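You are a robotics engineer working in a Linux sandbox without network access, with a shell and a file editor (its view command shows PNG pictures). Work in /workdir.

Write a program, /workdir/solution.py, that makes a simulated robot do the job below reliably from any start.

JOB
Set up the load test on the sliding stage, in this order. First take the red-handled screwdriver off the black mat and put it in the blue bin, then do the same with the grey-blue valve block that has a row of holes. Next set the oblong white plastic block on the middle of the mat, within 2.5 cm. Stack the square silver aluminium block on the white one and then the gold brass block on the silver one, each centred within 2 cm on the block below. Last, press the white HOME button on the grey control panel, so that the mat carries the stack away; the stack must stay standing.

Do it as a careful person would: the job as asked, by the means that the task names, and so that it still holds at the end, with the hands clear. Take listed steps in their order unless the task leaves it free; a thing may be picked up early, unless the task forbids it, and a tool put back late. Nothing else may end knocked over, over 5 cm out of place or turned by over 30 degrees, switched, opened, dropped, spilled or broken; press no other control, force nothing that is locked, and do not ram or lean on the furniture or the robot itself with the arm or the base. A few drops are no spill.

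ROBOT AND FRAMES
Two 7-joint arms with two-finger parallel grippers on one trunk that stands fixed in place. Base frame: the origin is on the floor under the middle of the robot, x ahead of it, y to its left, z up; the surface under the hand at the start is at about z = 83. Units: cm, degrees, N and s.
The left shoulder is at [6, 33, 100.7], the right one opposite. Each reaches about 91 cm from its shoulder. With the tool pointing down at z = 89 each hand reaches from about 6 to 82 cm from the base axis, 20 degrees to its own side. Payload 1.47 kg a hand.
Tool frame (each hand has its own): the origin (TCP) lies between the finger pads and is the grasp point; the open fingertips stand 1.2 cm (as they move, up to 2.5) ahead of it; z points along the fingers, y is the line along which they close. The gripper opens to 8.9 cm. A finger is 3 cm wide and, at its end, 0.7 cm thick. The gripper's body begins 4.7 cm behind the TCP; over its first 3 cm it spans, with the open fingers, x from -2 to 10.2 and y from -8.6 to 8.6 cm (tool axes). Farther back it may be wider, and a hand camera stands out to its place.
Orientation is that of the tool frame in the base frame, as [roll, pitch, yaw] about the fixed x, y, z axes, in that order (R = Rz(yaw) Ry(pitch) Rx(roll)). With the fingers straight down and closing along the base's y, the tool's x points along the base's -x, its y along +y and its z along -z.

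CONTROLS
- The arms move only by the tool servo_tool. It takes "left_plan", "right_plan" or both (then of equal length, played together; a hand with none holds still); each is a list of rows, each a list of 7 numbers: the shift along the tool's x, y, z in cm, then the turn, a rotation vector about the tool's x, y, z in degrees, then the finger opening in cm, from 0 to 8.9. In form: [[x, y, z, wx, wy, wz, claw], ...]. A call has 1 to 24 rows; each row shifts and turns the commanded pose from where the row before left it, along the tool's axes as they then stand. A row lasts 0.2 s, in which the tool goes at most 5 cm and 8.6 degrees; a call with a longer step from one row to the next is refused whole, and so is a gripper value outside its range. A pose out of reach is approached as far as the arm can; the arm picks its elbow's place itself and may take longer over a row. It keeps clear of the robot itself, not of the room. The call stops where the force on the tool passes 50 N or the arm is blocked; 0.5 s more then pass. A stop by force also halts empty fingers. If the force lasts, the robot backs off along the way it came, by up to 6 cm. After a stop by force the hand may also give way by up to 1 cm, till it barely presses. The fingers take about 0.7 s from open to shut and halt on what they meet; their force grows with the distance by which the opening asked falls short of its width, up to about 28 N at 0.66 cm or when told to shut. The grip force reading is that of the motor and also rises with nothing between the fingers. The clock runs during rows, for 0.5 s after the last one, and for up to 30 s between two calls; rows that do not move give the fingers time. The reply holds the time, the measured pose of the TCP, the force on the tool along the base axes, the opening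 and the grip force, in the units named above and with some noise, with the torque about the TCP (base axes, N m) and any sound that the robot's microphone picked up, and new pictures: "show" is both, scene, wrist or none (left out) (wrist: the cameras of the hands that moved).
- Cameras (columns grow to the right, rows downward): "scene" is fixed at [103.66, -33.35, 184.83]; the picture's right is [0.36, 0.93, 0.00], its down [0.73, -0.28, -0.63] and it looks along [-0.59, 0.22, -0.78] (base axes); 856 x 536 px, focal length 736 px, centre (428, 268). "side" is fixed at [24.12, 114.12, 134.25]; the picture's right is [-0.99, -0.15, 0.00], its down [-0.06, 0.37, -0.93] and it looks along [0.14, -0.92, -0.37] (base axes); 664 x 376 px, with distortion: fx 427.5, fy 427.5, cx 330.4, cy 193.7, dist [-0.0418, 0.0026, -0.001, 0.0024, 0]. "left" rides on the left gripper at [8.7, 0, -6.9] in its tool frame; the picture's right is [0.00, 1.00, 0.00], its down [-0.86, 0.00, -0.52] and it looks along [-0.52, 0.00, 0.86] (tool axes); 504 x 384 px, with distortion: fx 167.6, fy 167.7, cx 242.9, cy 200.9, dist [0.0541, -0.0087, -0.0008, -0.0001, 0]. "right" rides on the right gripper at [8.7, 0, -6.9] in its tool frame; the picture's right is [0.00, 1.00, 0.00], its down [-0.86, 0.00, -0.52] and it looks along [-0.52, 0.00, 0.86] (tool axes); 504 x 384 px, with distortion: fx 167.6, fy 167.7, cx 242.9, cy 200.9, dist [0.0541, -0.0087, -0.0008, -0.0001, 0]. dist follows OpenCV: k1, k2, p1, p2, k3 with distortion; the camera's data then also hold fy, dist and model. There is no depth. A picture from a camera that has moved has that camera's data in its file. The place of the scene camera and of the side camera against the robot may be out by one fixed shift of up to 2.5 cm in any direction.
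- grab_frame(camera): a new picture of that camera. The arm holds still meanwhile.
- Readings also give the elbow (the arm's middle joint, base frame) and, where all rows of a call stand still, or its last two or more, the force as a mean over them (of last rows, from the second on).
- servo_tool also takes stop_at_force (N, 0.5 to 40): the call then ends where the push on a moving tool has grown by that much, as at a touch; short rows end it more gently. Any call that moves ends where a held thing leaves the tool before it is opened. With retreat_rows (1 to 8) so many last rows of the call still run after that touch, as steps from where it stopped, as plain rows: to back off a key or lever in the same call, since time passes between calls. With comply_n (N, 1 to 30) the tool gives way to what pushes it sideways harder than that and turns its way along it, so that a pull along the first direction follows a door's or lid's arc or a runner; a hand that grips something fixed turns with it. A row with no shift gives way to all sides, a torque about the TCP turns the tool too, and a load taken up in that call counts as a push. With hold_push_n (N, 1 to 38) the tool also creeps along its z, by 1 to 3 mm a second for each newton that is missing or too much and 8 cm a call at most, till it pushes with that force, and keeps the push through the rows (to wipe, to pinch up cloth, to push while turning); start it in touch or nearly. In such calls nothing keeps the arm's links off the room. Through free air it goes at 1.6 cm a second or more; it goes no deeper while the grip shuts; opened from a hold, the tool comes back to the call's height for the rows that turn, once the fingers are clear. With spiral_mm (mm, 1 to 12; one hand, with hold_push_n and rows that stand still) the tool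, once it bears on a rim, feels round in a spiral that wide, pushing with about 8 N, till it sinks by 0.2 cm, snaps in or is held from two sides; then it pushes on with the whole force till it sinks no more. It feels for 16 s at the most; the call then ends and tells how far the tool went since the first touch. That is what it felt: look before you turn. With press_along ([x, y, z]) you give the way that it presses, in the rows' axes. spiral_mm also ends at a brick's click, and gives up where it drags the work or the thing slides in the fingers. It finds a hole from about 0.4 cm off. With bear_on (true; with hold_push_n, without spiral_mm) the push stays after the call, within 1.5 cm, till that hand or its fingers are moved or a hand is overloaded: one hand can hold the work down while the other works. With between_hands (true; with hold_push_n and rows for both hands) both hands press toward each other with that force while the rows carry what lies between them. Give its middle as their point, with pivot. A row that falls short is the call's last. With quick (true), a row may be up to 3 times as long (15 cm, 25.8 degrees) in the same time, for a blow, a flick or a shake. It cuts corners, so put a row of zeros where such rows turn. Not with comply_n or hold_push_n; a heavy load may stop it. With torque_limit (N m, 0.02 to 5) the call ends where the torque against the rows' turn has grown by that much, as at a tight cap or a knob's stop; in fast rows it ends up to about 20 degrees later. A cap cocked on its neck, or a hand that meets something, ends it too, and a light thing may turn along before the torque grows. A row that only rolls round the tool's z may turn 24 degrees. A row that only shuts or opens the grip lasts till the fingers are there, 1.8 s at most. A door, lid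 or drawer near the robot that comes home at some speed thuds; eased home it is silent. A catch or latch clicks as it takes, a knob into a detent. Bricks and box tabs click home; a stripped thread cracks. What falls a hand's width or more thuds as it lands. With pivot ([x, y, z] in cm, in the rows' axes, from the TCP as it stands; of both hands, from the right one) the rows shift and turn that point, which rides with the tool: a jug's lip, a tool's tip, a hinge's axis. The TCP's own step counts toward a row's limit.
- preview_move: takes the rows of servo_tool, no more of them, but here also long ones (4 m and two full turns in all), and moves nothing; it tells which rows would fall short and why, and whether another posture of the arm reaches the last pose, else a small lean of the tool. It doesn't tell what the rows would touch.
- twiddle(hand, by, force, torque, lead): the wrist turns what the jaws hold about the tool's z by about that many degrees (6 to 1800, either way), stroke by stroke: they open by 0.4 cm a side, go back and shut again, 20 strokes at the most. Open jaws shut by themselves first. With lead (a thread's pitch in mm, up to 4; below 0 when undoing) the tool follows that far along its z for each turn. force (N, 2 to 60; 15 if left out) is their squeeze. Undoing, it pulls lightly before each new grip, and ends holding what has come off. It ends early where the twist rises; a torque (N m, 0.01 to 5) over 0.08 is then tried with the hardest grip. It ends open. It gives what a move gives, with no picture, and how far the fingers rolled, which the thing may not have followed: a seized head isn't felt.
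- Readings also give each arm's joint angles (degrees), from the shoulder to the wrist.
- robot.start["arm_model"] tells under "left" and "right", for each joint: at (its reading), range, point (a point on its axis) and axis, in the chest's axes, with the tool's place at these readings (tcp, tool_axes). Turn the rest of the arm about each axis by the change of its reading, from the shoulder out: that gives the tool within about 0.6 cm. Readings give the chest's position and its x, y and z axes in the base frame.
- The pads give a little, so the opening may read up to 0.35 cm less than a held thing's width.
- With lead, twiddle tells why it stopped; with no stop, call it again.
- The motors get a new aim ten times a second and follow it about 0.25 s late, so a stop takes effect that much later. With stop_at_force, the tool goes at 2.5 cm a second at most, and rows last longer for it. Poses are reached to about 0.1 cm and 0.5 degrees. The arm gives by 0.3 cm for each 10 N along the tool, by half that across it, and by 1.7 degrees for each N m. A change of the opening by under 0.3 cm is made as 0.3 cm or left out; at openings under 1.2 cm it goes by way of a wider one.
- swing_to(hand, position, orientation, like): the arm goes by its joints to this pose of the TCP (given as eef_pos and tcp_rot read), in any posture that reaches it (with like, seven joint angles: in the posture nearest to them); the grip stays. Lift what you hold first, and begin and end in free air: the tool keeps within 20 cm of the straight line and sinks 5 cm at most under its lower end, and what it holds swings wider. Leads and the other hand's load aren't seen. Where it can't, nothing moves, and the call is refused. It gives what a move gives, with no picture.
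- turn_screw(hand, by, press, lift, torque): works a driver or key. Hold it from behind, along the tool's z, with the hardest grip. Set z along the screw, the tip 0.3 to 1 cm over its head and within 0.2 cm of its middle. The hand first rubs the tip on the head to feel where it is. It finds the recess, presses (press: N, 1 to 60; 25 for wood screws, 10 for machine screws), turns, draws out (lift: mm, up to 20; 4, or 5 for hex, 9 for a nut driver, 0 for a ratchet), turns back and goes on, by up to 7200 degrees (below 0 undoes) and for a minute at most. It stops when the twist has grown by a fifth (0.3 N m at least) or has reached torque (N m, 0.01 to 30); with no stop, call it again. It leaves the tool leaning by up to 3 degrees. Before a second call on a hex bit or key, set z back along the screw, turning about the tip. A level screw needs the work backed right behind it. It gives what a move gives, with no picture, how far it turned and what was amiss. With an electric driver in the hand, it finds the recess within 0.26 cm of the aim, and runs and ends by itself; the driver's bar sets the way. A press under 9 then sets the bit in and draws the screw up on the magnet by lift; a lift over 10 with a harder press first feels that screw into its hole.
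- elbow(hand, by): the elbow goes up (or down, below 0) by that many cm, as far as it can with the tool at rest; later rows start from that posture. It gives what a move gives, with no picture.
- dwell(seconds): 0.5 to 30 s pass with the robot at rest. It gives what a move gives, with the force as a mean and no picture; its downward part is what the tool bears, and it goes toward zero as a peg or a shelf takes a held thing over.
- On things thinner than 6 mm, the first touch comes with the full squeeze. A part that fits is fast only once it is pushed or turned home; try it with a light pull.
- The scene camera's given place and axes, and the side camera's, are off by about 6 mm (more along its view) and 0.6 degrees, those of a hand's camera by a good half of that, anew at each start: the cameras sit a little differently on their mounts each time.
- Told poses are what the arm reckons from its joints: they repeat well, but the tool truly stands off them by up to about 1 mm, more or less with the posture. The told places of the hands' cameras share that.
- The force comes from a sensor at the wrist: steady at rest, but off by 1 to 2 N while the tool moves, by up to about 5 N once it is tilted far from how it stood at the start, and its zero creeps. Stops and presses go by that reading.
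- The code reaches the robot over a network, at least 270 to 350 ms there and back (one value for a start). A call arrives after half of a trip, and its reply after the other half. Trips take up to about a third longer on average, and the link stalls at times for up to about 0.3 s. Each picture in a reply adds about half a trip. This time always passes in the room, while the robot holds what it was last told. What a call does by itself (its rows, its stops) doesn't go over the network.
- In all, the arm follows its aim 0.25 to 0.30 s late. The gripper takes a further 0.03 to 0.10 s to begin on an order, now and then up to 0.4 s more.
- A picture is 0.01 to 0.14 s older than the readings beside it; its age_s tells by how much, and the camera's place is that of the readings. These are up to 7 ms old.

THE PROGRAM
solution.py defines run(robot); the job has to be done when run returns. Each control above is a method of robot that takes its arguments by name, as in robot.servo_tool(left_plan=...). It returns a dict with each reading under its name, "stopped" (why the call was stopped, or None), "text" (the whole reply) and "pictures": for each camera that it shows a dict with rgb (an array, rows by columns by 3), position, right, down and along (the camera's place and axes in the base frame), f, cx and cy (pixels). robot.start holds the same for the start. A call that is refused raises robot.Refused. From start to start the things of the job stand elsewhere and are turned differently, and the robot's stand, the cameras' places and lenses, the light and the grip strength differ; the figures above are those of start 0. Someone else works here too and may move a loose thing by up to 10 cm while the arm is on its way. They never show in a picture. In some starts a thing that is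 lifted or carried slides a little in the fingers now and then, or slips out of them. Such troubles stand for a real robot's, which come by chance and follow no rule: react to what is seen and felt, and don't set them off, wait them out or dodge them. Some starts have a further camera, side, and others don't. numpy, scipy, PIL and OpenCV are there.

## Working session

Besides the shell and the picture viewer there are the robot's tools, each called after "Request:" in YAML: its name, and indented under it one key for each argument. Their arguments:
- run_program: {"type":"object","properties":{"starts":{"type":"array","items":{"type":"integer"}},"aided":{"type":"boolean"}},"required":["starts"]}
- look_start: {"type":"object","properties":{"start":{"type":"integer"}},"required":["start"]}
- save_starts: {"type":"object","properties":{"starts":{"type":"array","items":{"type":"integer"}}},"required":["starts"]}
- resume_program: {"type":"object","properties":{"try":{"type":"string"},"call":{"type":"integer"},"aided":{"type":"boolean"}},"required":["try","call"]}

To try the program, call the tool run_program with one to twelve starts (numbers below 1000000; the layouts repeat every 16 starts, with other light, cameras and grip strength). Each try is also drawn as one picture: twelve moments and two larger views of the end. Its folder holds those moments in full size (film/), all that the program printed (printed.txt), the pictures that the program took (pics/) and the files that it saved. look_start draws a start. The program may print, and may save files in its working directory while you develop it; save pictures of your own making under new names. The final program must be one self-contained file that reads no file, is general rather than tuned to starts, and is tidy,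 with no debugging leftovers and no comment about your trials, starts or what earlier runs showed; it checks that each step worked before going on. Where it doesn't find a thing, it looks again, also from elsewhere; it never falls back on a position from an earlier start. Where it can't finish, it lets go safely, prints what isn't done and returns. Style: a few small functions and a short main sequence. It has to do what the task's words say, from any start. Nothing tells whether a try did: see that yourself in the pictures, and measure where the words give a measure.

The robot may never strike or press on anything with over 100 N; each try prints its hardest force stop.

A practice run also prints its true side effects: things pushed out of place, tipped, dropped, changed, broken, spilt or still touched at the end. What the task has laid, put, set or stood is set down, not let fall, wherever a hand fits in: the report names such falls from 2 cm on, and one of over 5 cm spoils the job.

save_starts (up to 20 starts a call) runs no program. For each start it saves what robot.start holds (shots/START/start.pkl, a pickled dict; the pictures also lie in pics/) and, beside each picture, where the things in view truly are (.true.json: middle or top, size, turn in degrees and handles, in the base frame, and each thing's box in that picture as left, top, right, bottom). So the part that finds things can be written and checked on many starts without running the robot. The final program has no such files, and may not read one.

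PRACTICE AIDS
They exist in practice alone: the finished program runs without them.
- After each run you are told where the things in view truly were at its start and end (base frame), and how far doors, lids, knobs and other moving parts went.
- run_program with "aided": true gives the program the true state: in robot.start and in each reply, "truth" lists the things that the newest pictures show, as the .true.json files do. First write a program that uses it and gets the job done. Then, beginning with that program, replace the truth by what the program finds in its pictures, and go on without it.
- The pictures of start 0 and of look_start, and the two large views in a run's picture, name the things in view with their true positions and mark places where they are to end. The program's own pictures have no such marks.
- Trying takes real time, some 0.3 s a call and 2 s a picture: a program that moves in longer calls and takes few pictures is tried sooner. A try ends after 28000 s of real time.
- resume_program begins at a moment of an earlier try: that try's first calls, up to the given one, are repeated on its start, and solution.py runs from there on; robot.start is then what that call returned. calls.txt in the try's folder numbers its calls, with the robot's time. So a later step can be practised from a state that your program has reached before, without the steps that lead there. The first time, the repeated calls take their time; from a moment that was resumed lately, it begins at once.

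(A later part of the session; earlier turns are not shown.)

```bash
sed -n 760,1080p /workdir/solution.py
```

```text
def candidates(cell, views, name):
    """Scored boxes for a thing: at its last place, and on anything that it may stand on."""
    things, others = cell.things, obstacles(cell.things, name)
    last, sizes, bounds = things.get(name, cell.lost.get(name)), {SIZES[name]}, np.array(WORK_AREA)
    if last and (on_top({**things, name: last}, name) or name in things and sight(views, last, others) < 0.3):
        return [(2, last)]
    found = [match(views, name, last, others, expected=True)] if last else []
    if name in things:
        sizes, bounds = {tuple(last.size)}, np.array(around(last, 11 + last.size[0] / 2))
        stowed = GOALS.get(name) == "bin" and in_place(things, name)
        if stowed or sight(views, last, others) * (0.55 - found[0][0]) < 0.1:
            found.append((SURE, last))
    elif last and name in ("valve", *STACK):
        sizes = {size for size in permutations(SIZES[name]) if size[0] >= size[1]}
    floors = [things[below] for below in ("mat", *STACK[:2]) if below in things and below != name and name in GOALS]
    floors.append(Box.spanning(*WORK_AREA, (0, MAT_TOP - 1 if name == "mat" else BENCH)))
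    for floor, size in product(floors, sizes):
        area = np.clip(around(floor, 3 + floor.size[1] / 2), *bounds.T[..., None])
        if np.ptp(area, axis=1).min() > size[0]:
            found += [(score * (1 if size == SIZES[name] else 0.9), box)
                      for score, box in sightings(views, name, size, floor.top, area, others)
                      if floor.beyond(box.centre)[:2].max() < 0.5]
    return found


def identify(cell, views, names):
    """Update the boxes of these things, the best matches first; one that doesn't show where it should is lost.

    Gives the boxes of the doubtful sightings.
    """
    things, doubtful = cell.things, {}
    found = [(score, name, box) for name in names for score, box in candidates(cell, views, name)]
    cell.lost.update({name: things.pop(name) for name in names if name in things})
    for score, name, box in sorted(found, key=FIRST, reverse=True):
        taken = name in GOALS and any(overlap(box, things[other]) for other in GOALS if other in things)
        if score >= DOUBTFUL and name not in things and not taken:
            (things if score >= SURE else doubtful).setdefault(name, box)
    return doubtful


def look_over(cell, arm, spots, wanted, *without):
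    cell.go(arm, plan_view(arm, cell.things, spots, wanted, *without))
    return arm.look()


def close_view(cell, arm, box, *without):
    spots = box.at(TOP_FACE[::5] * (1.6, 1.6, 1))
    return look_over(cell, arm, spots, np.ones(len(spots)), *without)


def track(cell, view, name):
    """Update a thing's box from a view; gives how it has shifted."""
    before = cell.things[name]
    identify(cell, [view], [name])
    return cell.things[name].centre - before.centre


def inspect(cell, arm, name):
    """Look closely at a thing and update its box."""
    track(cell, close_view(cell, arm, cell.things[name], name), name)


def tour(cell, arm):
    """Views from about the arm's lookouts; they also tell where its camera sits and what cast its colours have."""
    views = []
    for pose in LOOKOUTS[arm.side]:
        cell.go(arm, pose + RANDOM.uniform(-1, 1, 5) * (2, 2, 0, 10, 5))
        views.append(arm.look())
    shift = camera_shift(views)
    arm.camera_shift, arm.gains = arm.camera_shift + shift, white_balance(views)
    for view in views:
        view.eye, view.gains = view.eye + view.tool @ shift, arm.gains
    return views


def explore(cell):
    """Find the panel, the mat and the bin from high above; gives the views."""
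    cell.overview += tour(cell, cell.right) + tour(cell, cell.left)
    cell.things["panel"] = find_panel(cell.overview, ((10, 60), (-70, -10)))
    identify(cell, cell.overview, ["mat"])
    identify(cell, cell.overview, ["bin"])
    return list(cell.overview)


def survey(cell):
    """Look where least has been seen so far, below the left hand first, till every thing is found."""
    things, focus = cell.things, cell.left.pose()[:2]
    views = [] if "mat" in things and "panel" in things else explore(cell)
    spots = np.vstack([ground(((22, 85), (-35, 65)), BENCH + 4, 4).reshape(-1, 3),
                       ground(around(things["mat"], 14), MAT_TOP + 4, 4).reshape(-1, 3)])
    spots = spots[solids("mat", things["mat"])[1].distance(spots) > 2]
    interest = np.where(spots[:, 0] < things["mat"].centre[0] + 3, 0.05, 0.01)
    interest += (not views) * np.exp(-(np.linalg.norm(spots[:, :2] - focus, axis=1) / 12) ** 2)
    for _ in range(4):
        for _ in range(3):
            seen = sum(view.weight(spots, obstacles(things)) for view in views[-9:])
            views.append(look_over(cell, cell.left, spots, interest * np.exp(-2.5 * seen)))
        identify(cell, views, [name for name in SIZES if name in things] + cell.missing())
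        for name, box in identify(cell, views, cell.missing()).items():
            views.append(close_view(cell, cell.left, box))
            identify(cell, views[-1:], [name])
        if not cell.missing():
            return
    raise Unfinished(f"the {' and the '.join(cell.missing())} could not be found")


# ---------------------------------------------------------------- the job

def park(cell, arm):
    cell.go(arm, LOOKOUTS[arm.side][-1])


def take(cell, arm, name, goal):
    """Grip a thing that is to go to the point goal, and lift it."""
    for _ in range(3):
        _, (hover, grip), arm.opening = plan_grip(arm, cell.things, name, goal)
        cell.go(arm, hover)
        shift = track(cell, arm.look(), name)
        if np.linalg.norm(shift) < 0.8:
            break
    box, opening = cell.things[name], arm.opening
    try:
        arm.move([grip + [*shift, 0, 0]], stride=0.5, stop_at_force=8)
        held = box.turned(wrapped(grip[3] - box.yaw, 90)).seen_from(*arm.frame())
        arm.set_fingers(0)
        if abs(arm.reading("finger_gap") - abs(held.axes[1]) @ held.size) > 0.6:
            arm.set_fingers(opening)
            raise Setback(f"the fingers did not close on the {name}")
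        arm.holding, arm.held = name, held._replace(centre=held.centre * (1, 0, 1))
        cell.lost[name] = cell.things.pop(name)
    finally:
        arm.move([hover], stride=1.5)


def check_grip(arm, view):
    """Find how the held thing sits between the fingers; gives how it has slid."""
    before, view.load = arm.held.carried(view.tcp, view.tool), []
    pinched = abs(arm.held.axes[1]).argmax()
    score, box = max((fit([view], before.shifted((0, 0, -sag)), [], pinched, (0.6, 0.6, 8), 9) for sag in (0, 1, 2)),
                     key=FIRST)
    if score < 0.5 or arm.holding == "screwdriver":
        box = before
    arm.held, view.load = box.seen_from(view.tcp, view.tool), solids(arm.holding, box)
    return box.centre - before.centre


def set_down(arm, things, level, way):
    """Lower the held thing along the way till it touches, level it if it hangs askew, let go and draw back."""
    try:
        if not arm.steer(way[1:2], stride=0.5, stop_at_force=6):
            arm.steer([*way[2:], way[-1] - 2.2 * UP], stride=0.25, stop_at_force=4)
            if 1.3 < arm.held.carried(*arm.frame()).foot - level < 3:
                arm.steer([way[-1] - 2.2 * UP], stride=0.25, stop_at_force=8)
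        box = arm.held.carried(*arm.frame())
        if not -1.2 < box.foot - level < 1.7:
            arm.missed.append(way[-1])
            raise Setback(f"the {arm.holding} did not come to rest where it should")
        things[arm.holding] = Box.upright([*box.centre[:2], level + box.size[2] / 2], box.size, box.yaw)
        arm.holding = None
        arm.set_fingers(min(OPEN, arm.reading("finger_gap") + 1.4))
    finally:
        reached = np.linalg.norm((way - arm.pose()) * (1, 1, 1, 0, 0.2), axis=1).argmin()
        arm.move(way[:max(reached, 1)][::-1], stride=1.5)


def plan_delivery(arm, things):
    """The level at which the held thing is to stand, and the way there."""
    below = things[GOALS[arm.holding]]
    if GOALS[arm.holding] != "bin":
        return below.top, plan_set_down(arm, things, below.top, around(below, 0),
                                        lambda points: np.ptp(points @ things["mat"].axes, axis=1) @ (0.15, 0.07, 0))[1]
    contents = [name for name in GOALS if GOALS[name] == "bin" and in_place(things, name)]
    loose = [part for name in contents for part in solids(name, things[name])]
    firm = {name: box for name, box in things.items() if name not in contents}

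    def wish(points):
        footprint = points * (1, 1, 0) + (0, 0, BIN_FLOOR + 1.1)
        return 5 * below.distance(points).max(1).clip(0) + 0.3 * risk(footprint, loose, 0.8)

    return BIN_FLOOR, plan_set_down(arm, firm, BIN_FLOOR, around(below, 7), wish, roomy=False)[1]


def deliver(cell, arm):
    """Put the held thing where it belongs, and look at it there."""
    things, name, target = cell.things, arm.holding, GOALS[arm.holding]
    for _ in range(3):
        level, way = plan_delivery(arm, things)
        cell.go(arm, way[0])
        view = arm.look()
        shift = -check_grip(arm, view) + track(cell, view, target)
        if target in GOALS and not in_place(things, target):
            return
        if np.linalg.norm(shift[:2]) < 0.8:
            break
    set_down(arm, things, level, way + [*shift, 0, 0])
    inspect(cell, arm, name)


def set_aside(cell, arm):
    """Stand the held thing on a clear spot of the bench that the left hand reaches with ease."""
    def wish(points):
        bare = colour_share(cell.overview, points * (1, 1, 0) + (0, 0, BENCH), COLOURS["wood"], [])
        return 3 * (1 - bare.mean(1)) + risk(points, obstacles(cell.things), 3)

    _, way = plan_set_down(arm, cell.things, BENCH, ((32, 50), (-15, 18)), wish)
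    cell.go(arm, way[0])
    set_down(arm, cell.things, BENCH, way + [*-check_grip(arm, arm.look()), 0, 0])


def retire(cell, arm):
    if arm.holding:
        set_aside(cell, arm)
    park(cell, arm)


def fetch(cell, name):
    """Take a thing into the left hand, or first clear what lies on it or bring it within that hand's reach."""
    things, left, right = cell.things, cell.left, cell.right
    inspect(cell, left, name)
    if in_place(things, name):
        return
    goal, relay = np.r_[things[GOALS[name]].centre[:2], things[GOALS[name]].top + 6], np.array([40, 0, 92])
    if on_top(things, name):
        while on_top(things, name):
            name, *_ = on_top(things, name)
        take(cell, left, name, relay)
        return set_aside(cell, left)
    cost = plan_grip(left, things, name, goal)[0]
    if cost > 1.2 and plan_grip(right, things, name, relay)[0] < cost - 0.6:
        park(cell, left)
        take(cell, right, name, relay)
        retire(cell, right)
    else:
        take(cell, left, name, goal)


def press_home(cell):
    """Press HOME with the right hand's shut fingers."""
    things, arm = cell.things, cell.right
    park(cell, cell.left)
    arm.opening = OPEN
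    cell.go(arm, np.r_[things["panel"].centre + (0, 0, 9), things["panel"].yaw - 90, 0])
    home = things["panel"] = find_panel([arm.look()], around(things["panel"], 12))
    arm.set_fingers(0)
    over = np.r_[home.centre + (0, 0, fingertip(0.0)[2] + 1), home.yaw - 90, 0]
    arm.move([over], stride=1.5)
    arm.steer([over - 2.3 * UP], stride=0.2, stop_at_force=12)
    arm.move([over + 6 * UP], stride=1.5)
    park(cell, arm)


def watch_stage(cell):
    """Wait for the mat to come to rest, and see that it has carried the stack away standing."""
    things, arm, start = cell.things, cell.left, cell.things["mat"]
    for _ in range(10):
        arm.robot.dwell(seconds=3)
        before = things["mat"]
        area = (around(start, 20)[0], (start.centre[1] - 22, start.centre[1] + 85))
        things["mat"] = max(sightings([arm.look()], "mat", start.size, start.foot, area, []), key=FIRST)[1]
        if apart(things["mat"], before) < 1:
            break
    if apart(things["mat"], start) < 10:
        things["mat"] = start
        raise Setback("the mat did not move")
    for name in STACK:
        things[name] = things[name].shifted(things["mat"].centre - start.centre)
    top, views = things["brass"], []
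    for _ in range(3):
        views.append(look_over(cell, arm, top.outline(), RANDOM.random(len(top.outline())) ** 4, *STACK))
        score, _ = max(sightings(views, "brass", top.size, top.foot, around(top, 8), []), key=FIRST)
        if score >= SURE:
            return park(cell, arm)
    del things["brass"]
    raise Unfinished("the stack was not seen standing")


def work(cell):
    """Do the steps that are due, one after the other; a thing still held from before a setback is gripped anew."""
    for step in range(25):
        due = next((name for name in GOALS if not in_place(cell.things, name)), None)
        if cell.left.holding:
            (deliver if cell.left.holding == due and step else set_aside)(cell, cell.left)
        elif due:
            fetch(cell, due)
        else:
            inspect(cell, cell.left, STACK[-1])
            if in_place(cell.things, STACK[-1]):
                press_home(cell)
                return watch_stage(cell)
    raise Unfinished("the things would not stay in place")


def give_up(cell, reason):
    """Put down what the hands hold, draw them back and say what is left to do."""
    for arm, _ in product(cell.arms, range(3)):
        with suppress(Setback, arm.robot.Refused):
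            retire(cell, arm)
    due = [f"the {name} is not in its place" for name in GOALS if not in_place(cell.things, name)]
    print(f"Not done ({reason}): {', '.join(due + ['the stack has not been sent away standing'])}")


def run(robot):
    cell = Cell(robot)
    for arm in cell.arms:
        arm.unfold()
    try:
        for _ in range(30):
            try:
                retire(cell, cell.right)
                survey(cell)
                return work(cell)
            except (Setback, robot.Refused) as setback:
                print(f"Looking again: {setback}")
        raise Unfinished("too many setbacks")
    except Unfinished as reason:
        give_up(cell, reason)
```

Request:
run_program:
  starts: [704,705,706,707,708,709,710,711,712,713,714,716]
  aided: false

```text
start 704: the program ran to its end; ended at 509 s after 144 calls; force stops 0; side effects: none; picture: runs/020_start704/film.png
truly, at the start (base frame, cm): screwdriver middle [66.5, 11.2, 92.6], turned -90.0 degrees; parts bin middle [29.0, 50.9, 86.7], turned 14.0 degrees; valve block middle [56.5, 13.2, 93.5], turned -90.0 degrees; nylon test block middle [52.6, -1.0, 85.0], turned -61.0 degrees; black mat top [64.5, 21.2, 91.5], turned -90.0 degrees; aluminium test block middle [34.9, 15.1, 85.0], turned 56.0 degrees; brass test block middle [40.0, 0.1, 84.7], turned 115.0 degrees; home button middle [27.0, -42.0, 89.6], slid to -0.0 (shut 0.0, open 0.4); teach button middle [32.0, -33.0, 89.6], slid to -0.0 (shut 0.0, open 0.4); jog left button middle [27.0, -33.0, 89.6], slid to -0.0 (shut 0.0, open 0.4)
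truly, at the end (base frame, cm): screwdriver middle [29.0, 49.6, 84.5], turned -108.0 degrees; parts bin middle [29.0, 50.9, 86.7], turned 14.0 degrees; valve block middle [26.7, 54.6, 85.4], turned 76.0 degrees; nylon test block middle [64.3, 68.3, 93.5], turned -91.0 degrees; black mat top [64.5, 69.2, 91.5], turned -90.0 degrees; aluminium test block middle [64.4, 67.9, 97.5], turned 0.0 degrees; brass test block middle [64.3, 67.5, 101.2], turned 180.0 degrees; home button middle [27.0, -42.0, 89.6], slid to -0.0 (shut 0.0, open 0.4); emergency stop middle [28.0, -53.0, 91.1], slid to 0.0 (shut 0.0, open 0.8); speed selector middle [32.2, -47.2, 90.1], turned to 0.0 degrees (shut 0.0, open 60.0); cycle button middle [27.0, -46.5, 89.6], slid to -0.0 (shut 0.0, open 0.4); reset button middle [32.0, -42.0, 89.6], slid to -0.0 (shut 0.0, open 0.4); stage power switch middle [37.2, -53.0, 90.1], turned to 60.0 degrees (shut 0.0, open 60.0); recall button middle [32.0, -37.5, 89.6], slid to -0.0 (shut 0.0, open 0.4); jog right button middle [27.0, -37.5, 89.6], slid to -0.0 (shut 0.0, open 0.4); teach button middle [32.0, -33.0, 89.6], slid to -0.0 (shut 0.0, open 0.4)
truly, parts that move: home button slides from 0 (shut) to 4 (open) mm: -0 at the start, -0 to 3.3 on the way, -0 at the end; teach button slides from 0 (shut) to 4 (open) mm: -0 at the start, -0 to -0 on the way, -0 at the end; jog left button slides from 0 (shut) to 4 (open) mm: -0 at the start, -0 to -0 on the way, -0 at the end; recall button slides from 0 (shut) to 4 (open) mm: -0 at the start, -0 to -0 on the way, -0 at the end; reset button slides from 0 (shut) to 4 (open) mm: -0 at the start, -0 to -0 on the way, -0 at the end; jog right button slides from 0 (shut) to 4 (open) mm: -0 at the start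, -0 to -0 on the way, -0 at the end; speed selector turns from 0 (shut) to 60 (open) degrees: 0 at the start, 0 to 0 on the way, 0 at the end; cycle button slides from 0 (shut) to 4 (open) mm: -0 at the start, -0 to -0 on the way, -0 at the end
Looking again: the fingers did not close on the screwdriver

start 705: the program ran to its end; ended at 492 s after 137 calls; force stops 0; side effects: none; picture: runs/020_start705/film.png
truly, at the start (base frame, cm): screwdriver middle [71.5, 16.2, 92.6], turned -90.0 degrees; parts bin middle [37.4, 50.5, 86.7], turned 105.0 degrees; valve block middle [61.5, 18.2, 93.5], turned -90.0 degrees; nylon test block middle [49.9, 7.3, 85.0], turned 169.0 degrees; black mat top [69.5, 26.2, 91.5], turned -90.0 degrees; aluminium test block middle [29.3, 4.0, 85.0], turned -89.0 degrees; brass test block middle [33.1, 15.5, 84.7], turned -35.0 degrees; home button middle [32.0, -37.0, 89.6], slid to -0.0 (shut 0.0, open 0.4); teach button middle [37.0, -28.0, 89.6], slid to -0.0 (shut 0.0, open 0.4); jog left button middle [32.0, -28.0, 89.6], slid to -0.0 (shut 0.0, open 0.4); recall button middle [37.0, -32.5, 89.6], slid to -0.0 (shut 0.0, open 0.4); jog right button middle [32.0, -32.5, 89.6], slid to -0.0 (shut 0.0, open 0.4); 8 mm hex key middle [60.5, -6.0, 83.8], turned -88.0 degrees; reset button middle [37.0, -37.0, 89.6], slid to -0.0 (shut 0.0, open 0.4); 7 mm hex key middle [61.0, -6.9, 83.8], turned -88.0 degrees; hex key holder middle [63.4, -9.6, 84.2], turned -88.0 degrees
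truly, at the end (base frame, cm): screwdriver middle [38.0, 50.4, 84.5], turned 43.0 degrees; parts bin middle [37.4, 50.5, 86.7], turned 105.0 degrees; valve block middle [32.9, 50.8, 85.4], turned -136.0 degrees; nylon test block middle [69.5, 74.2, 93.5], turned 90.0 degrees; black mat top [69.5, 74.2, 91.5], turned -90.0 degrees; aluminium test block middle [69.5, 74.5, 97.5], turned 0.0 degrees; brass test block middle [69.5, 74.8, 101.2], turned 6.0 degrees; home button middle [32.0, -37.0, 89.6], slid to -0.0 (shut 0.0, open 0.4); emergency stop middle [33.0, -48.0, 91.1], slid to 0.0 (shut 0.0, open 0.8); cycle button middle [32.0, -41.5, 89.6], slid to -0.0 (shut 0.0, open 0.4); speed selector middle [37.2, -42.2, 90.1], turned to 0.0 degrees (shut 0.0, open 60.0); stage power switch middle [42.2, -48.0, 90.1], turned to 60.0 degrees (shut 0.0, open 60.0); reset button middle [37.0, -37.0, 89.6], slid to -0.0 (shut 0.0, open 0.4); jog right button middle [32.0, -32.5, 89.6], slid to -0.0 (shut 0.0, open 0.4); recall button middle [37.0, -32.5, 89.6], slid to -0.0 (shut 0.0, open 0.4); stage control panel plug middle [41.7, -69.0, 93.0], turned -90.0 degrees
truly, parts that move: home button slides from 0 (shut) to 4 (open) mm: -0 at the start, -0 to 3.4 on the way, -0 at the end; teach button slides from 0 (shut) to 4 (open) mm: -0 at the start, -0 to -0 on the way, -0 at the end; jog left button slides from 0 (shut) to 4 (open) mm: -0 at the start, -0 to -0 on the way, -0 at the end; recall button slides from 0 (shut) to 4 (open) mm: -0 at the start, -0 to -0 on the way, -0 at the end; jog right button slides from 0 (shut) to 4 (open) mm: -0 at the start, -0 to -0 on the way, -0 at the end; reset button slides from 0 (shut) to 4 (open) mm: -0 at the start,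 -0 to -0 on the way, -0 at the end; speed selector turns from 0 (shut) to 60 (open) degrees: 0 at the start, 0 to 0 on the way, 0 at the end; cycle button slides from 0 (shut) to 4 (open) mm: -0 at the start, -0 to -0 on the way, -0 at the end
Looking again: the white slipped out of the fingers

start 706: the program ran to its end; ended at 507 s after 139 calls; force stops 0; side effects: none; picture: runs/020_start706/film.png
truly, at the start (base frame, cm): screwdriver middle [71.5, 16.2, 92.6], turned -90.0 degrees; parts bin middle [49.5, 52.3, 86.7], turned 121.0 degrees; valve block middle [61.5, 18.2, 93.5], turned -90.0 degrees; nylon test block middle [46.8, 5.0, 85.0], turned 101.0 degrees; black mat top [69.5, 26.2, 91.5], turned -90.0 degrees; aluminium test block middle [53.4, 24.5, 85.0], turned -158.0 degrees; brass test block middle [60.8, 7.8, 84.7], turned 61.0 degrees; home button middle [32.0, -37.0, 89.6], slid to -0.0 (shut 0.0, open 0.4); teach button middle [37.0, -28.0, 89.6], slid to -0.0 (shut 0.0, open 0.4); jog left button middle [32.0, -28.0, 89.6], slid to -0.0 (shut 0.0, open 0.4); recall button middle [37.0, -32.5, 89.6], slid to -0.0 (shut 0.0, open 0.4); jog right button middle [32.0, -32.5, 89.6], slid to -0.0 (shut 0.0, open 0.4); reset button middle [37.0, -37.0, 89.6], slid to -0.0 (shut 0.0, open 0.4); 8 mm hex key middle [60.5, -6.0, 83.8], turned -88.0 degrees; 7 mm hex key middle [61.0, -6.9, 83.8], turned -88.0 degrees; hex key holder middle [63.4, -9.6, 84.2], turned -88.0 degrees
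truly, at the end (base frame, cm): screwdriver middle [49.5, 51.8, 84.4], turned -117.0 degrees; parts bin middle [49.3, 52.5, 86.7], turned 121.0 degrees; valve block middle [46.9, 50.4, 86.2], turned -27.0 degrees; nylon test block middle [70.0, 74.1, 93.5], turned 90.0 degrees; black mat top [69.5, 74.2, 91.5], turned -90.0 degrees; aluminium test block middle [70.2, 74.0, 97.5], turned 180.0 degrees; brass test block middle [69.8, 73.9, 101.2], turned 21.0 degrees; home button middle [32.0, -37.0, 89.6], slid to -0.0 (shut 0.0, open 0.4); emergency stop middle [33.0, -48.0, 91.1], slid to 0.0 (shut 0.0, open 0.8); cycle button middle [32.0, -41.5, 89.6], slid to -0.0 (shut 0.0, open 0.4); speed selector middle [37.2, -42.2, 90.1], turned to 0.0 degrees (shut 0.0, open 60.0); stage power switch middle [42.2, -48.0, 90.1], turned to 60.0 degrees (shut 0.0, open 60.0); reset button middle [37.0, -37.0, 89.6], slid to -0.0 (shut 0.0, open 0.4); jog right button middle [32.0, -32.5, 89.6], slid to -0.0 (shut 0.0, open 0.4); recall button middle [37.0, -32.5, 89.6], slid to -0.0 (shut 0.0, open 0.4); stage control panel plug middle [41.7, -69.0, 93.0], turned -90.0 degrees
truly, parts that move: home button slides from 0 (shut) to 4 (open) mm: -0 at the start, -0 to 3.3 on the way, -0 at the end; teach button slides from 0 (shut) to 4 (open) mm: -0 at the start, -0 to -0 on the way, -0 at the end; jog left button slides from 0 (shut) to 4 (open) mm: -0 at the start, -0 to -0 on the way, -0 at the end; recall button slides from 0 (shut) to 4 (open) mm: -0 at the start, -0 to -0 on the way, -0 at the end; jog right button slides from 0 (shut) to 4 (open) mm: -0 at the start, -0 to -0 on the way, -0 at the end; reset button slides from 0 (shut) to 4 (open) mm: -0 at the start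, -0 to -0 on the way, -0 at the end; speed selector turns from 0 (shut) to 60 (open) degrees: 0 at the start, 0 to 0 on the way, 0 at the end; cycle button slides from 0 (shut) to 4 (open) mm: -0 at the start, -0 to -0 on the way, -0 at the end
Looking again: the brass slipped out of the fingers

start 707: the program ran to its end; ended at 572 s after 143 calls; force stops 0; side effects: none; picture: runs/020_start707/film.png
truly, at the start (base frame, cm): screwdriver middle [66.5, 16.2, 92.6], turned -90.0 degrees; parts bin middle [33.7, 50.4, 86.7], turned 63.0 degrees; valve block middle [56.5, 18.2, 93.5], turned -90.0 degrees; nylon test block middle [42.7, -12.0, 85.0], turned 46.0 degrees; black mat top [64.5, 26.2, 91.5], turned -90.0 degrees; aluminium test block middle [55.6, 27.5, 85.0], turned -86.0 degrees; brass test block middle [34.0, -7.7, 84.7], turned 35.0 degrees; home button middle [27.0, -37.0, 89.6], slid to -0.0 (shut 0.0, open 0.4); teach button middle [32.0, -28.0, 89.6], slid to -0.0 (shut 0.0, open 0.4); jog left button middle [27.0, -28.0, 89.6], slid to -0.0 (shut 0.0, open 0.4); recall button middle [32.0, -32.5, 89.6], slid to -0.0 (shut 0.0, open 0.4); 8 mm hex key middle [55.5, -6.0, 83.8], turned -88.0 degrees; 7 mm hex key middle [56.0, -6.9, 83.8], turned -88.0 degrees; hex key holder middle [58.4, -9.6, 84.2], turned -88.0 degrees; 4 mm hex key middle [58.9, -6.4, 84.8], turned -88.0 degrees; 3.5 mm hex key middle [59.2, -7.2, 84.8], turned -88.0 degrees
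truly, at the end (base frame, cm): screwdriver middle [34.0, 49.9, 84.5], turned -57.0 degrees; parts bin middle [33.9, 50.6, 86.7], turned 63.0 degrees; valve block middle [36.9, 49.0, 86.3], turned -150.0 degrees; nylon test block middle [64.8, 74.4, 93.5], turned 90.0 degrees; black mat top [64.5, 74.2, 91.5], turned -90.0 degrees; aluminium test block middle [64.9, 74.2, 97.5], turned -90.0 degrees; brass test block middle [65.1, 74.2, 101.2], turned 0.0 degrees; home button middle [27.0, -37.0, 89.6], slid to -0.0 (shut 0.0, open 0.4); emergency stop middle [28.0, -48.0, 91.1], slid to 0.0 (shut 0.0, open 0.8); speed selector middle [32.2, -42.2, 90.1], turned to 0.0 degrees (shut 0.0, open 60.0); stage power switch middle [37.2, -48.0, 90.1], turned to 60.0 degrees (shut 0.0, open 60.0); cycle button middle [27.0, -41.5, 89.6], slid to -0.0 (shut 0.0, open 0.4); reset button middle [32.0, -37.0, 89.6], slid to -0.0 (shut 0.0, open 0.4); recall button middle [32.0, -32.5, 89.6], slid to -0.0 (shut 0.0, open 0.4); jog right button middle [27.0, -32.5, 89.6], slid to -0.0 (shut 0.0, open 0.4); stage control panel plug middle [36.8, -69.0, 93.0], turned -90.0 degrees
truly, parts that move: home button slides from 0 (shut) to 4 (open) mm: -0 at the start, -0 to 3.2 on the way, -0 at the end; teach button slides from 0 (shut) to 4 (open) mm: -0 at the start, -0 to -0 on the way, -0 at the end; jog left button slides from 0 (shut) to 4 (open) mm: -0 at the start, -0 to -0 on the way, -0 at the end; recall button slides from 0 (shut) to 4 (open) mm: -0 at the start, -0 to -0 on the way, -0 at the end; reset button slides from 0 (shut) to 4 (open) mm: -0 at the start, -0 to -0 on the way, -0 at the end; speed selector turns from 0 (shut) to 60 (open) degrees: 0 at the start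, 0 to 0 on the way, 0 at the end; jog right button slides from 0 (shut) to 4 (open) mm: -0 at the start, -0 to -0 on the way, -0 at the end; cycle button slides from 0 (shut) to 4 (open) mm: -0 at the start, -0 to -0 on the way, -0 at the end

start 708: the program ran to its end; ended at 497 s after 141 calls; force stops 0; side effects: none; picture: runs/020_start708/film.png
truly, at the start (base frame, cm): screwdriver middle [66.5, 16.2, 92.6], turned -90.0 degrees; parts bin middle [43.4, 49.7, 86.7], turned -20.0 degrees; valve block middle [56.5, 18.2, 93.5], turned -90.0 degrees; nylon test block middle [22.9, -12.4, 85.0], turned -87.0 degrees; black mat top [64.5, 26.2, 91.5], turned -90.0 degrees; aluminium test block middle [31.5, -2.1, 85.0], turned -23.0 degrees; brass test block middle [29.3, 7.6, 84.7], turned -68.0 degrees; home button middle [27.0, -37.0, 89.6], slid to -0.0 (shut 0.0, open 0.4); teach button middle [32.0, -28.0, 89.6], slid to -0.0 (shut 0.0, open 0.4); jog left button middle [27.0, -28.0, 89.6], slid to -0.0 (shut 0.0, open 0.4); recall button middle [32.0, -32.5, 89.6], slid to -0.0 (shut 0.0, open 0.4); jog right button middle [27.0, -32.5, 89.6], slid to -0.0 (shut 0.0, open 0.4); reset button middle [32.0, -37.0, 89.6], slid to -0.0 (shut 0.0, open 0.4); 8 mm hex key middle [55.5, -6.0, 83.8], turned -88.0 degrees; speed selector middle [32.2, -42.2, 90.1], turned to 0.0 degrees (shut 0.0, open 60.0); hex key holder middle [58.4, -9.6, 84.2], turned -88.0 degrees
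truly, at the end (base frame, cm): screwdriver middle [43.7, 48.9, 84.5], turned -81.0 degrees; parts bin middle [43.4, 49.7, 86.7], turned -20.0 degrees; valve block middle [41.7, 45.4, 85.4], turned -68.0 degrees; nylon test block middle [64.4, 74.6, 93.5], turned -90.0 degrees; black mat top [64.5, 74.2, 91.5], turned -90.0 degrees; aluminium test block middle [64.5, 74.4, 97.5], turned -90.0 degrees; brass test block middle [64.6, 74.1, 101.2], turned -89.0 degrees; home button middle [27.0, -37.0, 89.6], slid to -0.0 (shut 0.0, open 0.4); emergency stop middle [28.0, -48.0, 91.1], slid to 0.0 (shut 0.0, open 0.8); speed selector middle [32.2, -42.2, 90.1], turned to 0.0 degrees (shut 0.0, open 60.0); stage power switch middle [37.2, -48.0, 90.1], turned to 60.0 degrees (shut 0.0, open 60.0); cycle button middle [27.0, -41.5, 89.6], slid to -0.0 (shut 0.0, open 0.4); reset button middle [32.0, -37.0, 89.6], slid to -0.0 (shut 0.0, open 0.4); recall button middle [32.0, -32.5, 89.6], slid to -0.0 (shut 0.0, open 0.4); jog right button middle [27.0, -32.5, 89.6], slid to -0.0 (shut 0.0, open 0.4); stage control panel plug middle [36.7, -69.0, 93.0], turned -90.0 degrees
truly, parts that move: home button slides from 0 (shut) to 4 (open) mm: -0 at the start, -0 to 3.3 on the way, -0 at the end; teach button slides from 0 (shut) to 4 (open) mm: -0 at the start, -0 to -0 on the way, -0 at the end; jog left button slides from 0 (shut) to 4 (open) mm: -0 at the start, -0 to -0 on the way, -0 at the end; recall button slides from 0 (shut) to 4 (open) mm: -0 at the start, -0 to -0 on the way, -0 at the end; jog right button slides from 0 (shut) to 4 (open) mm: -0 at the start, -0 to -0 on the way, -0 at the end; reset button slides from 0 (shut) to 4 (open) mm: -0 at the start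, -0 to -0 on the way, -0 at the end; speed selector turns from 0 (shut) to 60 (open) degrees: 0 at the start, 0 to 0 on the way, 0 at the end; cycle button slides from 0 (shut) to 4 (open) mm: -0 at the start, -0 to -0 on the way, -0 at the end
Looking again: the fingers did not close on the screwdriver

start 709: the program ran to its end; ended at 452 s after 124 calls; force stops 0; side effects: none; picture: runs/020_start709/film.png
truly, at the start (base frame, cm): screwdriver middle [66.5, 11.2, 92.6], turned -90.0 degrees; parts bin middle [48.6, 39.1, 86.7], turned 1.0 degrees; valve block middle [56.5, 13.2, 93.5], turned -90.0 degrees; nylon test block middle [30.4, -4.4, 85.0], turned 143.0 degrees; black mat top [64.5, 21.2, 91.5], turned -90.0 degrees; aluminium test block middle [34.0, 15.2, 85.0], turned -7.0 degrees; brass test block middle [47.5, 3.1, 84.7], turned 89.0 degrees; home button middle [27.0, -42.0, 89.6], slid to -0.0 (shut 0.0, open 0.4); teach button middle [32.0, -33.0, 89.6], slid to -0.0 (shut 0.0, open 0.4); jog left button middle [27.0, -33.0, 89.6], slid to -0.0 (shut 0.0, open 0.4); 8 mm hex key middle [55.5, -11.0, 83.8], turned -88.0 degrees; recall button middle [32.0, -37.5, 89.6], slid to -0.0 (shut 0.0, open 0.4); 7 mm hex key middle [56.0, -11.9, 83.8], turned -88.0 degrees; hex key holder middle [58.4, -14.6, 84.2], turned -88.0 degrees; 4 mm hex key middle [58.9, -11.4, 84.8], turned -88.0 degrees; 3.5 mm hex key middle [59.2, -12.2, 84.8], turned -88.0 degrees
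truly, at the end (base frame, cm): screwdriver middle [48.0, 38.2, 84.5], turned -66.0 degrees; parts bin middle [48.5, 39.1, 86.7], turned 1.0 degrees; valve block middle [50.1, 43.7, 85.4], turned -66.0 degrees; nylon test block middle [64.7, 69.4, 93.5], turned 90.0 degrees; aluminium test block middle [64.7, 69.3, 97.5], turned -90.0 degrees; brass test block middle [64.8, 68.8, 101.2], turned 90.0 degrees; home button middle [27.0, -42.0, 89.6], slid to -0.0 (shut 0.0, open 0.4); emergency stop middle [28.0, -53.0, 91.1], slid to 0.0 (shut 0.0, open 0.8); speed selector middle [32.2, -47.2, 90.1], turned to 0.0 degrees (shut 0.0, open 60.0); cycle button middle [27.0, -46.5, 89.6], slid to -0.0 (shut 0.0, open 0.4); reset button middle [32.0, -42.0, 89.6], slid to -0.0 (shut 0.0, open 0.4); stage power switch middle [37.2, -53.0, 90.1], turned to 60.0 degrees (shut 0.0, open 60.0); recall button middle [32.0, -37.5, 89.6], slid to -0.0 (shut 0.0, open 0.4); jog right button middle [27.0, -37.5, 89.6], slid to -0.0 (shut 0.0, open 0.4); teach button middle [32.0, -33.0, 89.6], slid to -0.0 (shut 0.0, open 0.4); jog left button middle [27.0, -33.0, 89.6], slid to -0.0 (shut 0.0, open 0.4)
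truly, parts that move: home button slides from 0 (shut) to 4 (open) mm: -0 at the start, -0 to 3.3 on the way, -0 at the end; teach button slides from 0 (shut) to 4 (open) mm: -0 at the start, -0 to -0 on the way, -0 at the end; jog left button slides from 0 (shut) to 4 (open) mm: -0 at the start, -0 to -0 on the way, -0 at the end; recall button slides from 0 (shut) to 4 (open) mm: -0 at the start, -0 to -0 on the way, -0 at the end; reset button slides from 0 (shut) to 4 (open) mm: -0 at the start, -0 to -0 on the way, -0 at the end; jog right button slides from 0 (shut) to 4 (open) mm: -0 at the start, -0 to -0 on the way, -0 at the end; speed selector turns from 0 (shut) to 60 (open) degrees: 0 at the start, 0 to 0 on the way, 0 at the end; cycle button slides from 0 (shut) to 4 (open) mm: -0 at the start, -0 to -0 on the way, -0 at the end

start 710: the program ran to its end; ended at 449 s after 124 calls; force stops 0; side effects: none; picture: runs/020_start710/film.png
truly, at the start (base frame, cm): screwdriver middle [66.5, 16.2, 92.6], turned -90.0 degrees; parts bin middle [41.0, 46.5, 86.7], turned 9.0 degrees; valve block middle [56.5, 18.2, 93.5], turned -90.0 degrees; nylon test block middle [27.9, -5.4, 85.0], turned 59.0 degrees; black mat top [64.5, 26.2, 91.5], turned -90.0 degrees; aluminium test block middle [31.2, 7.4, 85.0], turned -59.0 degrees; brass test block middle [43.8, -4.0, 84.7], turned 156.0 degrees; home button middle [27.0, -37.0, 89.6], slid to -0.0 (shut 0.0, open 0.4); teach button middle [32.0, -28.0, 89.6], slid to -0.0 (shut 0.0, open 0.4); jog left button middle [27.0, -28.0, 89.6], slid to -0.0 (shut 0.0, open 0.4); recall button middle [32.0, -32.5, 89.6], slid to -0.0 (shut 0.0, open 0.4); jog right button middle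 [27.0, -32.5, 89.6], slid to -0.0 (shut 0.0, open 0.4); reset button middle [32.0, -37.0, 89.6], slid to -0.0 (shut 0.0, open 0.4); 8 mm hex key middle [55.5, -6.0, 83.8], turned -88.0 degrees; hex key holder middle [58.4, -9.6, 84.2], turned -88.0 degrees; 7 mm hex key middle [56.0, -6.9, 83.8], turned -88.0 degrees
truly, at the end (base frame, cm): screwdriver middle [41.4, 45.8, 84.5], turned -109.0 degrees; parts bin middle [41.1, 46.5, 86.7], turned 9.0 degrees; valve block middle [39.0, 50.1, 85.4], turned -111.0 degrees; nylon test block middle [64.7, 74.4, 93.5], turned 89.0 degrees; black mat top [64.5, 74.2, 91.5], turned -90.0 degrees; aluminium test block middle [64.7, 74.5, 97.5], turned -1.0 degrees; brass test block middle [64.8, 74.9, 101.2], turned 180.0 degrees; home button middle [27.0, -37.0, 89.6], slid to -0.0 (shut 0.0, open 0.4); emergency stop middle [28.0, -48.0, 91.1], slid to 0.0 (shut 0.0, open 0.8); speed selector middle [32.2, -42.2, 90.1], turned to 0.0 degrees (shut 0.0, open 60.0); stage power switch middle [37.2, -48.0, 90.1], turned to 60.0 degrees (shut 0.0, open 60.0); cycle button middle [27.0, -41.5, 89.6], slid to -0.0 (shut 0.0, open 0.4); reset button middle [32.0, -37.0, 89.6], slid to -0.0 (shut 0.0, open 0.4); recall button middle [32.0, -32.5, 89.6], slid to -0.0 (shut 0.0, open 0.4); jog right button middle [27.0, -32.5, 89.6], slid to -0.0 (shut 0.0, open 0.4); stage control panel plug middle [36.7, -69.0, 93.0], turned -90.0 degrees
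truly, parts that move: home button slides from 0 (shut) to 4 (open) mm: -0 at the start, -0 to 3.3 on the way, -0 at the end; teach button slides from 0 (shut) to 4 (open) mm: -0 at the start, -0 to -0 on the way, -0 at the end; jog left button slides from 0 (shut) to 4 (open) mm: -0 at the start, -0 to -0 on the way, -0 at the end; recall button slides from 0 (shut) to 4 (open) mm: -0 at the start, -0 to -0 on the way, -0 at the end; jog right button slides from 0 (shut) to 4 (open) mm: -0 at the start, -0 to -0 on the way, -0 at the end; reset button slides from 0 (shut) to 4 (open) mm: -0 at the start, -0 to -0 on the way, -0 at the end; speed selector turns from 0 (shut) to 60 (open) degrees: 0 at the start, 0 to 0 on the way, 0 at the end; cycle button slides from 0 (shut) to 4 (open) mm: -0 at the start, -0 to -0 on the way, -0 at the end

start 711: the program ran to its end; ended at 447 s after 128 calls; force stops 0; side effects: none; picture: runs/020_start711/film.png
truly, at the start (base frame, cm): screwdriver middle [66.5, 16.2, 92.6], turned -90.0 degrees; parts bin middle [43.3, 41.4, 86.7], turned -84.0 degrees; valve block middle [56.5, 18.2, 93.5], turned -90.0 degrees; nylon test block middle [42.1, -21.7, 85.0], turned -56.0 degrees; black mat top [64.5, 26.2, 91.5], turned -90.0 degrees; aluminium test block middle [49.7, 12.8, 85.0], turned -161.0 degrees; brass test block middle [30.4, -7.3, 84.7], turned -121.0 degrees; home button middle [27.0, -37.0, 89.6], slid to -0.0 (shut 0.0, open 0.4); teach button middle [32.0, -28.0, 89.6], slid to -0.0 (shut 0.0, open 0.4); jog left button middle [27.0, -28.0, 89.6], slid to -0.0 (shut 0.0, open 0.4); recall button middle [32.0, -32.5, 89.6], slid to -0.0 (shut 0.0, open 0.4); jog right button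 middle [27.0, -32.5, 89.6], slid to -0.0 (shut 0.0, open 0.4); reset button middle [32.0, -37.0, 89.6], slid to -0.0 (shut 0.0, open 0.4); speed selector middle [32.2, -42.2, 90.1], turned to 0.0 degrees (shut 0.0, open 60.0); cycle button middle [27.0, -41.5, 89.6], slid to -0.0 (shut 0.0, open 0.4); linear stage middle [64.8, 56.4, 86.7], turned -90.0 degrees
truly, at the end (base frame, cm): screwdriver middle [42.8, 43.3, 84.5], turned 31.0 degrees; parts bin middle [43.3, 41.3, 86.7], turned -83.0 degrees; valve block middle [44.4, 38.9, 84.8], turned -130.0 degrees; nylon test block middle [64.9, 74.5, 93.5], turned -94.0 degrees; black mat top [64.5, 74.2, 91.5], turned -90.0 degrees; aluminium test block middle [65.1, 73.8, 97.5], turned -89.0 degrees; brass test block middle [65.5, 73.9, 101.2], turned -90.0 degrees; home button middle [27.0, -37.0, 89.6], slid to -0.0 (shut 0.0, open 0.4); emergency stop middle [28.0, -48.0, 91.1], slid to 0.0 (shut 0.0, open 0.8); speed selector middle [32.2, -42.2, 90.1], turned to 0.0 degrees (shut 0.0, open 60.0); stage power switch middle [37.2, -48.0, 90.1], turned to 60.0 degrees (shut 0.0, open 60.0); cycle button middle [27.0, -41.5, 89.6], slid to -0.0 (shut 0.0, open 0.4); reset button middle [32.0, -37.0, 89.6], slid to -0.0 (shut 0.0, open 0.4); recall button middle [32.0, -32.5, 89.6], slid to -0.0 (shut 0.0, open 0.4); jog right button middle [27.0, -32.5, 89.6], slid to -0.0 (shut 0.0, open 0.4); stage control panel plug middle [36.7, -69.0, 93.0], turned -90.0 degrees
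truly, parts that move: home button slides from 0 (shut) to 4 (open) mm: -0 at the start, -0 to 3.3 on the way, -0 at the end; teach button slides from 0 (shut) to 4 (open) mm: -0 at the start, -0 to -0 on the way, -0 at the end; jog left button slides from 0 (shut) to 4 (open) mm: -0 at the start, -0 to -0 on the way, -0 at the end; recall button slides from 0 (shut) to 4 (open) mm: -0 at the start, -0 to -0 on the way, -0 at the end; jog right button slides from 0 (shut) to 4 (open) mm: -0 at the start, -0 to -0 on the way, -0 at the end; reset button slides from 0 (shut) to 4 (open) mm: -0 at the start, -0 to -0 on the way, -0 at the end; speed selector turns from 0 (shut) to 60 (open) degrees: 0 at the start, 0 to 0 on the way, 0 at the end; cycle button slides from 0 (shut) to 4 (open) mm: -0 at the start, -0 to -0 on the way, -0 at the end

start 712: the program ran to its end; ended at 455 s after 125 calls; force stops 0; side effects: none; picture: runs/020_start712/film.png
truly, at the start (base frame, cm): screwdriver middle [66.5, 16.2, 92.6], turned -90.0 degrees; parts bin middle [44.8, 27.8, 86.7], turned -108.0 degrees; valve block middle [56.5, 18.2, 93.5], turned -90.0 degrees; nylon test block middle [24.9, -15.4, 85.0], turned 50.0 degrees; black mat top [64.5, 26.2, 91.5], turned -90.0 degrees; aluminium test block middle [49.0, 5.2, 85.0], turned -59.0 degrees; brass test block middle [36.1, -17.6, 84.7], turned -121.0 degrees; home button middle [27.0, -37.0, 89.6], slid to -0.0 (shut 0.0, open 0.4); teach button middle [32.0, -28.0, 89.6], slid to -0.0 (shut 0.0, open 0.4); jog left button middle [27.0, -28.0, 89.6], slid to -0.0 (shut 0.0, open 0.4); recall button middle [32.0, -32.5, 89.6], slid to -0.0 (shut 0.0, open 0.4); jog right button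 middle [27.0, -32.5, 89.6], slid to -0.0 (shut 0.0, open 0.4); reset button middle [32.0, -37.0, 89.6], slid to -0.0 (shut 0.0, open 0.4); speed selector middle [32.2, -42.2, 90.1], turned to 0.0 degrees (shut 0.0, open 60.0); cycle button middle [27.0, -41.5, 89.6], slid to -0.0 (shut 0.0, open 0.4); emergency stop middle [28.0, -48.0, 91.1], slid to 0.0 (shut 0.0, open 0.8)
truly, at the end (base frame, cm): screwdriver middle [45.7, 27.4, 84.5], turned -45.0 degrees; parts bin middle [44.8, 27.8, 86.7], turned -108.0 degrees; valve block middle [40.5, 27.3, 85.4], turned 135.0 degrees; nylon test block middle [64.7, 74.0, 93.5], turned 91.0 degrees; black mat top [64.5, 74.2, 91.5], turned -90.0 degrees; aluminium test block middle [64.6, 74.2, 97.5], turned -1.0 degrees; brass test block middle [64.6, 73.9, 101.2], turned -89.0 degrees; home button middle [27.0, -37.0, 89.6], slid to -0.0 (shut 0.0, open 0.4); emergency stop middle [28.0, -48.0, 91.1], slid to 0.0 (shut 0.0, open 0.8); speed selector middle [32.2, -42.2, 90.1], turned to 0.0 degrees (shut 0.0, open 60.0); stage power switch middle [37.2, -48.0, 90.1], turned to 60.0 degrees (shut 0.0, open 60.0); cycle button middle [27.0, -41.5, 89.6], slid to -0.0 (shut 0.0, open 0.4); reset button middle [32.0, -37.0, 89.6], slid to -0.0 (shut 0.0, open 0.4); recall button middle [32.0, -32.5, 89.6], slid to -0.0 (shut 0.0, open 0.4); jog right button middle [27.0, -32.5, 89.6], slid to -0.0 (shut 0.0, open 0.4); stage control panel plug middle [36.7, -69.0, 93.0], turned -90.0 degrees
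truly, parts that move: home button slides from 0 (shut) to 4 (open) mm: -0 at the start, -0 to 3.2 on the way, -0 at the end; teach button slides from 0 (shut) to 4 (open) mm: -0 at the start, -0 to -0 on the way, -0 at the end; jog left button slides from 0 (shut) to 4 (open) mm: -0 at the start, -0 to -0 on the way, -0 at the end; recall button slides from 0 (shut) to 4 (open) mm: -0 at the start, -0 to -0 on the way, -0 at the end; jog right button slides from 0 (shut) to 4 (open) mm: -0 at the start, -0 to -0 on the way, -0 at the end; reset button slides from 0 (shut) to 4 (open) mm: -0 at the start, -0 to -0 on the way, -0 at the end; speed selector turns from 0 (shut) to 60 (open) degrees: 0 at the start, 0 to 0 on the way, 0 at the end; cycle button slides from 0 (shut) to 4 (open) mm: -0 at the start, -0 to -0 on the way, -0 at the end

start 713: the program ran to its end; ended at 282 s after 52 calls; force stops 0; side effects: none; picture: runs/020_start713/film.png
truly, at the start (base frame, cm): screwdriver middle [71.5, 21.2, 92.6], turned -90.0 degrees; parts bin middle [49.9, 39.2, 86.7], turned 172.0 degrees; valve block middle [61.5, 23.2, 93.5], turned -90.0 degrees; nylon test block middle [28.2, -7.5, 85.0], turned 67.0 degrees; black mat top [69.5, 31.2, 91.5], turned -90.0 degrees; aluminium test block middle [48.6, 1.7, 85.0], turned 86.0 degrees; brass test block middle [57.9, 10.6, 84.7], turned -20.0 degrees; home button middle [32.0, -32.0, 89.6], slid to -0.0 (shut 0.0, open 0.4); teach button middle [37.0, -23.0, 89.6], slid to -0.0 (shut 0.0, open 0.4); jog left button middle [32.0, -23.0, 89.6], slid to -0.0 (shut 0.0, open 0.4); recall button middle [37.0, -27.5, 89.6], slid to -0.0 (shut 0.0, open 0.4); jog right button middle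 [32.0, -27.5, 89.6], slid to -0.0 (shut 0.0, open 0.4); reset button middle [37.0, -32.0, 89.6], slid to -0.0 (shut 0.0, open 0.4); speed selector middle [37.2, -37.2, 90.1], turned to 0.0 degrees (shut 0.0, open 60.0); cycle button middle [32.0, -36.5, 89.6], slid to -0.0 (shut 0.0, open 0.4); emergency stop middle [33.0, -43.0, 91.1], slid to 0.0 (shut 0.0, open 0.8)
truly, at the end (base frame, cm): screwdriver middle [71.5, 21.2, 92.6], turned -90.0 degrees; parts bin middle [49.9, 39.2, 86.7], turned 172.0 degrees; valve block middle [61.5, 23.2, 93.5], turned -90.0 degrees; nylon test block middle [28.2, -7.5, 85.0], turned 67.0 degrees; black mat top [69.5, 31.2, 91.5], turned -90.0 degrees; aluminium test block middle [48.6, 1.7, 85.0], turned 86.0 degrees; brass test block middle [57.9, 10.6, 84.7], turned -20.0 degrees; home button middle [32.0, -32.0, 89.6], slid to -0.0 (shut 0.0, open 0.4); emergency stop middle [33.0, -43.0, 91.1], slid to 0.0 (shut 0.0, open 0.8); cycle button middle [32.0, -36.5, 89.6], slid to -0.0 (shut 0.0, open 0.4); speed selector middle [37.2, -37.2, 90.1], turned to 0.0 degrees (shut 0.0, open 60.0); stage power switch middle [42.2, -43.0, 90.1], turned to 60.0 degrees (shut 0.0, open 60.0); stage control panel plug middle [41.8, -64.0, 93.0], turned -90.0 degrees; reset button middle [37.0, -32.0, 89.6], slid to -0.0 (shut 0.0, open 0.4); jog right button middle [32.0, -27.5, 89.6], slid to -0.0 (shut 0.0, open 0.4); socket head screw middle [65.8, 36.6, 90.8], turned -90.0 degrees
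truly, parts that move: home button slides from 0 (shut) to 4 (open) mm: -0 at the start, -0 to -0 on the way, -0 at the end; teach button slides from 0 (shut) to 4 (open) mm: -0 at the start, -0 to -0 on the way, -0 at the end; jog left button slides from 0 (shut) to 4 (open) mm: -0 at the start, -0 to -0 on the way, -0 at the end; recall button slides from 0 (shut) to 4 (open) mm: -0 at the start, -0 to -0 on the way, -0 at the end; jog right button slides from 0 (shut) to 4 (open) mm: -0 at the start, -0 to -0 on the way, -0 at the end; reset button slides from 0 (shut) to 4 (open) mm: -0 at the start, -0 to -0 on the way, -0 at the end; speed selector turns from 0 (shut) to 60 (open) degrees: 0 at the start, 0 to 0 on the way, 0 at the end; cycle button slides from 0 (shut) to 4 (open) mm: -0 at the start, -0 to -0 on the way, -0 at the end
Not done (the valve could not be found): the screwdriver is not in its place, the valve is not in its place, the white is not in its place, the silver is not in its place, the brass is not in its place, the stack has not been sent away standing

start 714: the program ran to its end; ended at 449 s after 128 calls; force stops 0; side effects: none; picture: runs/020_start714/film.png
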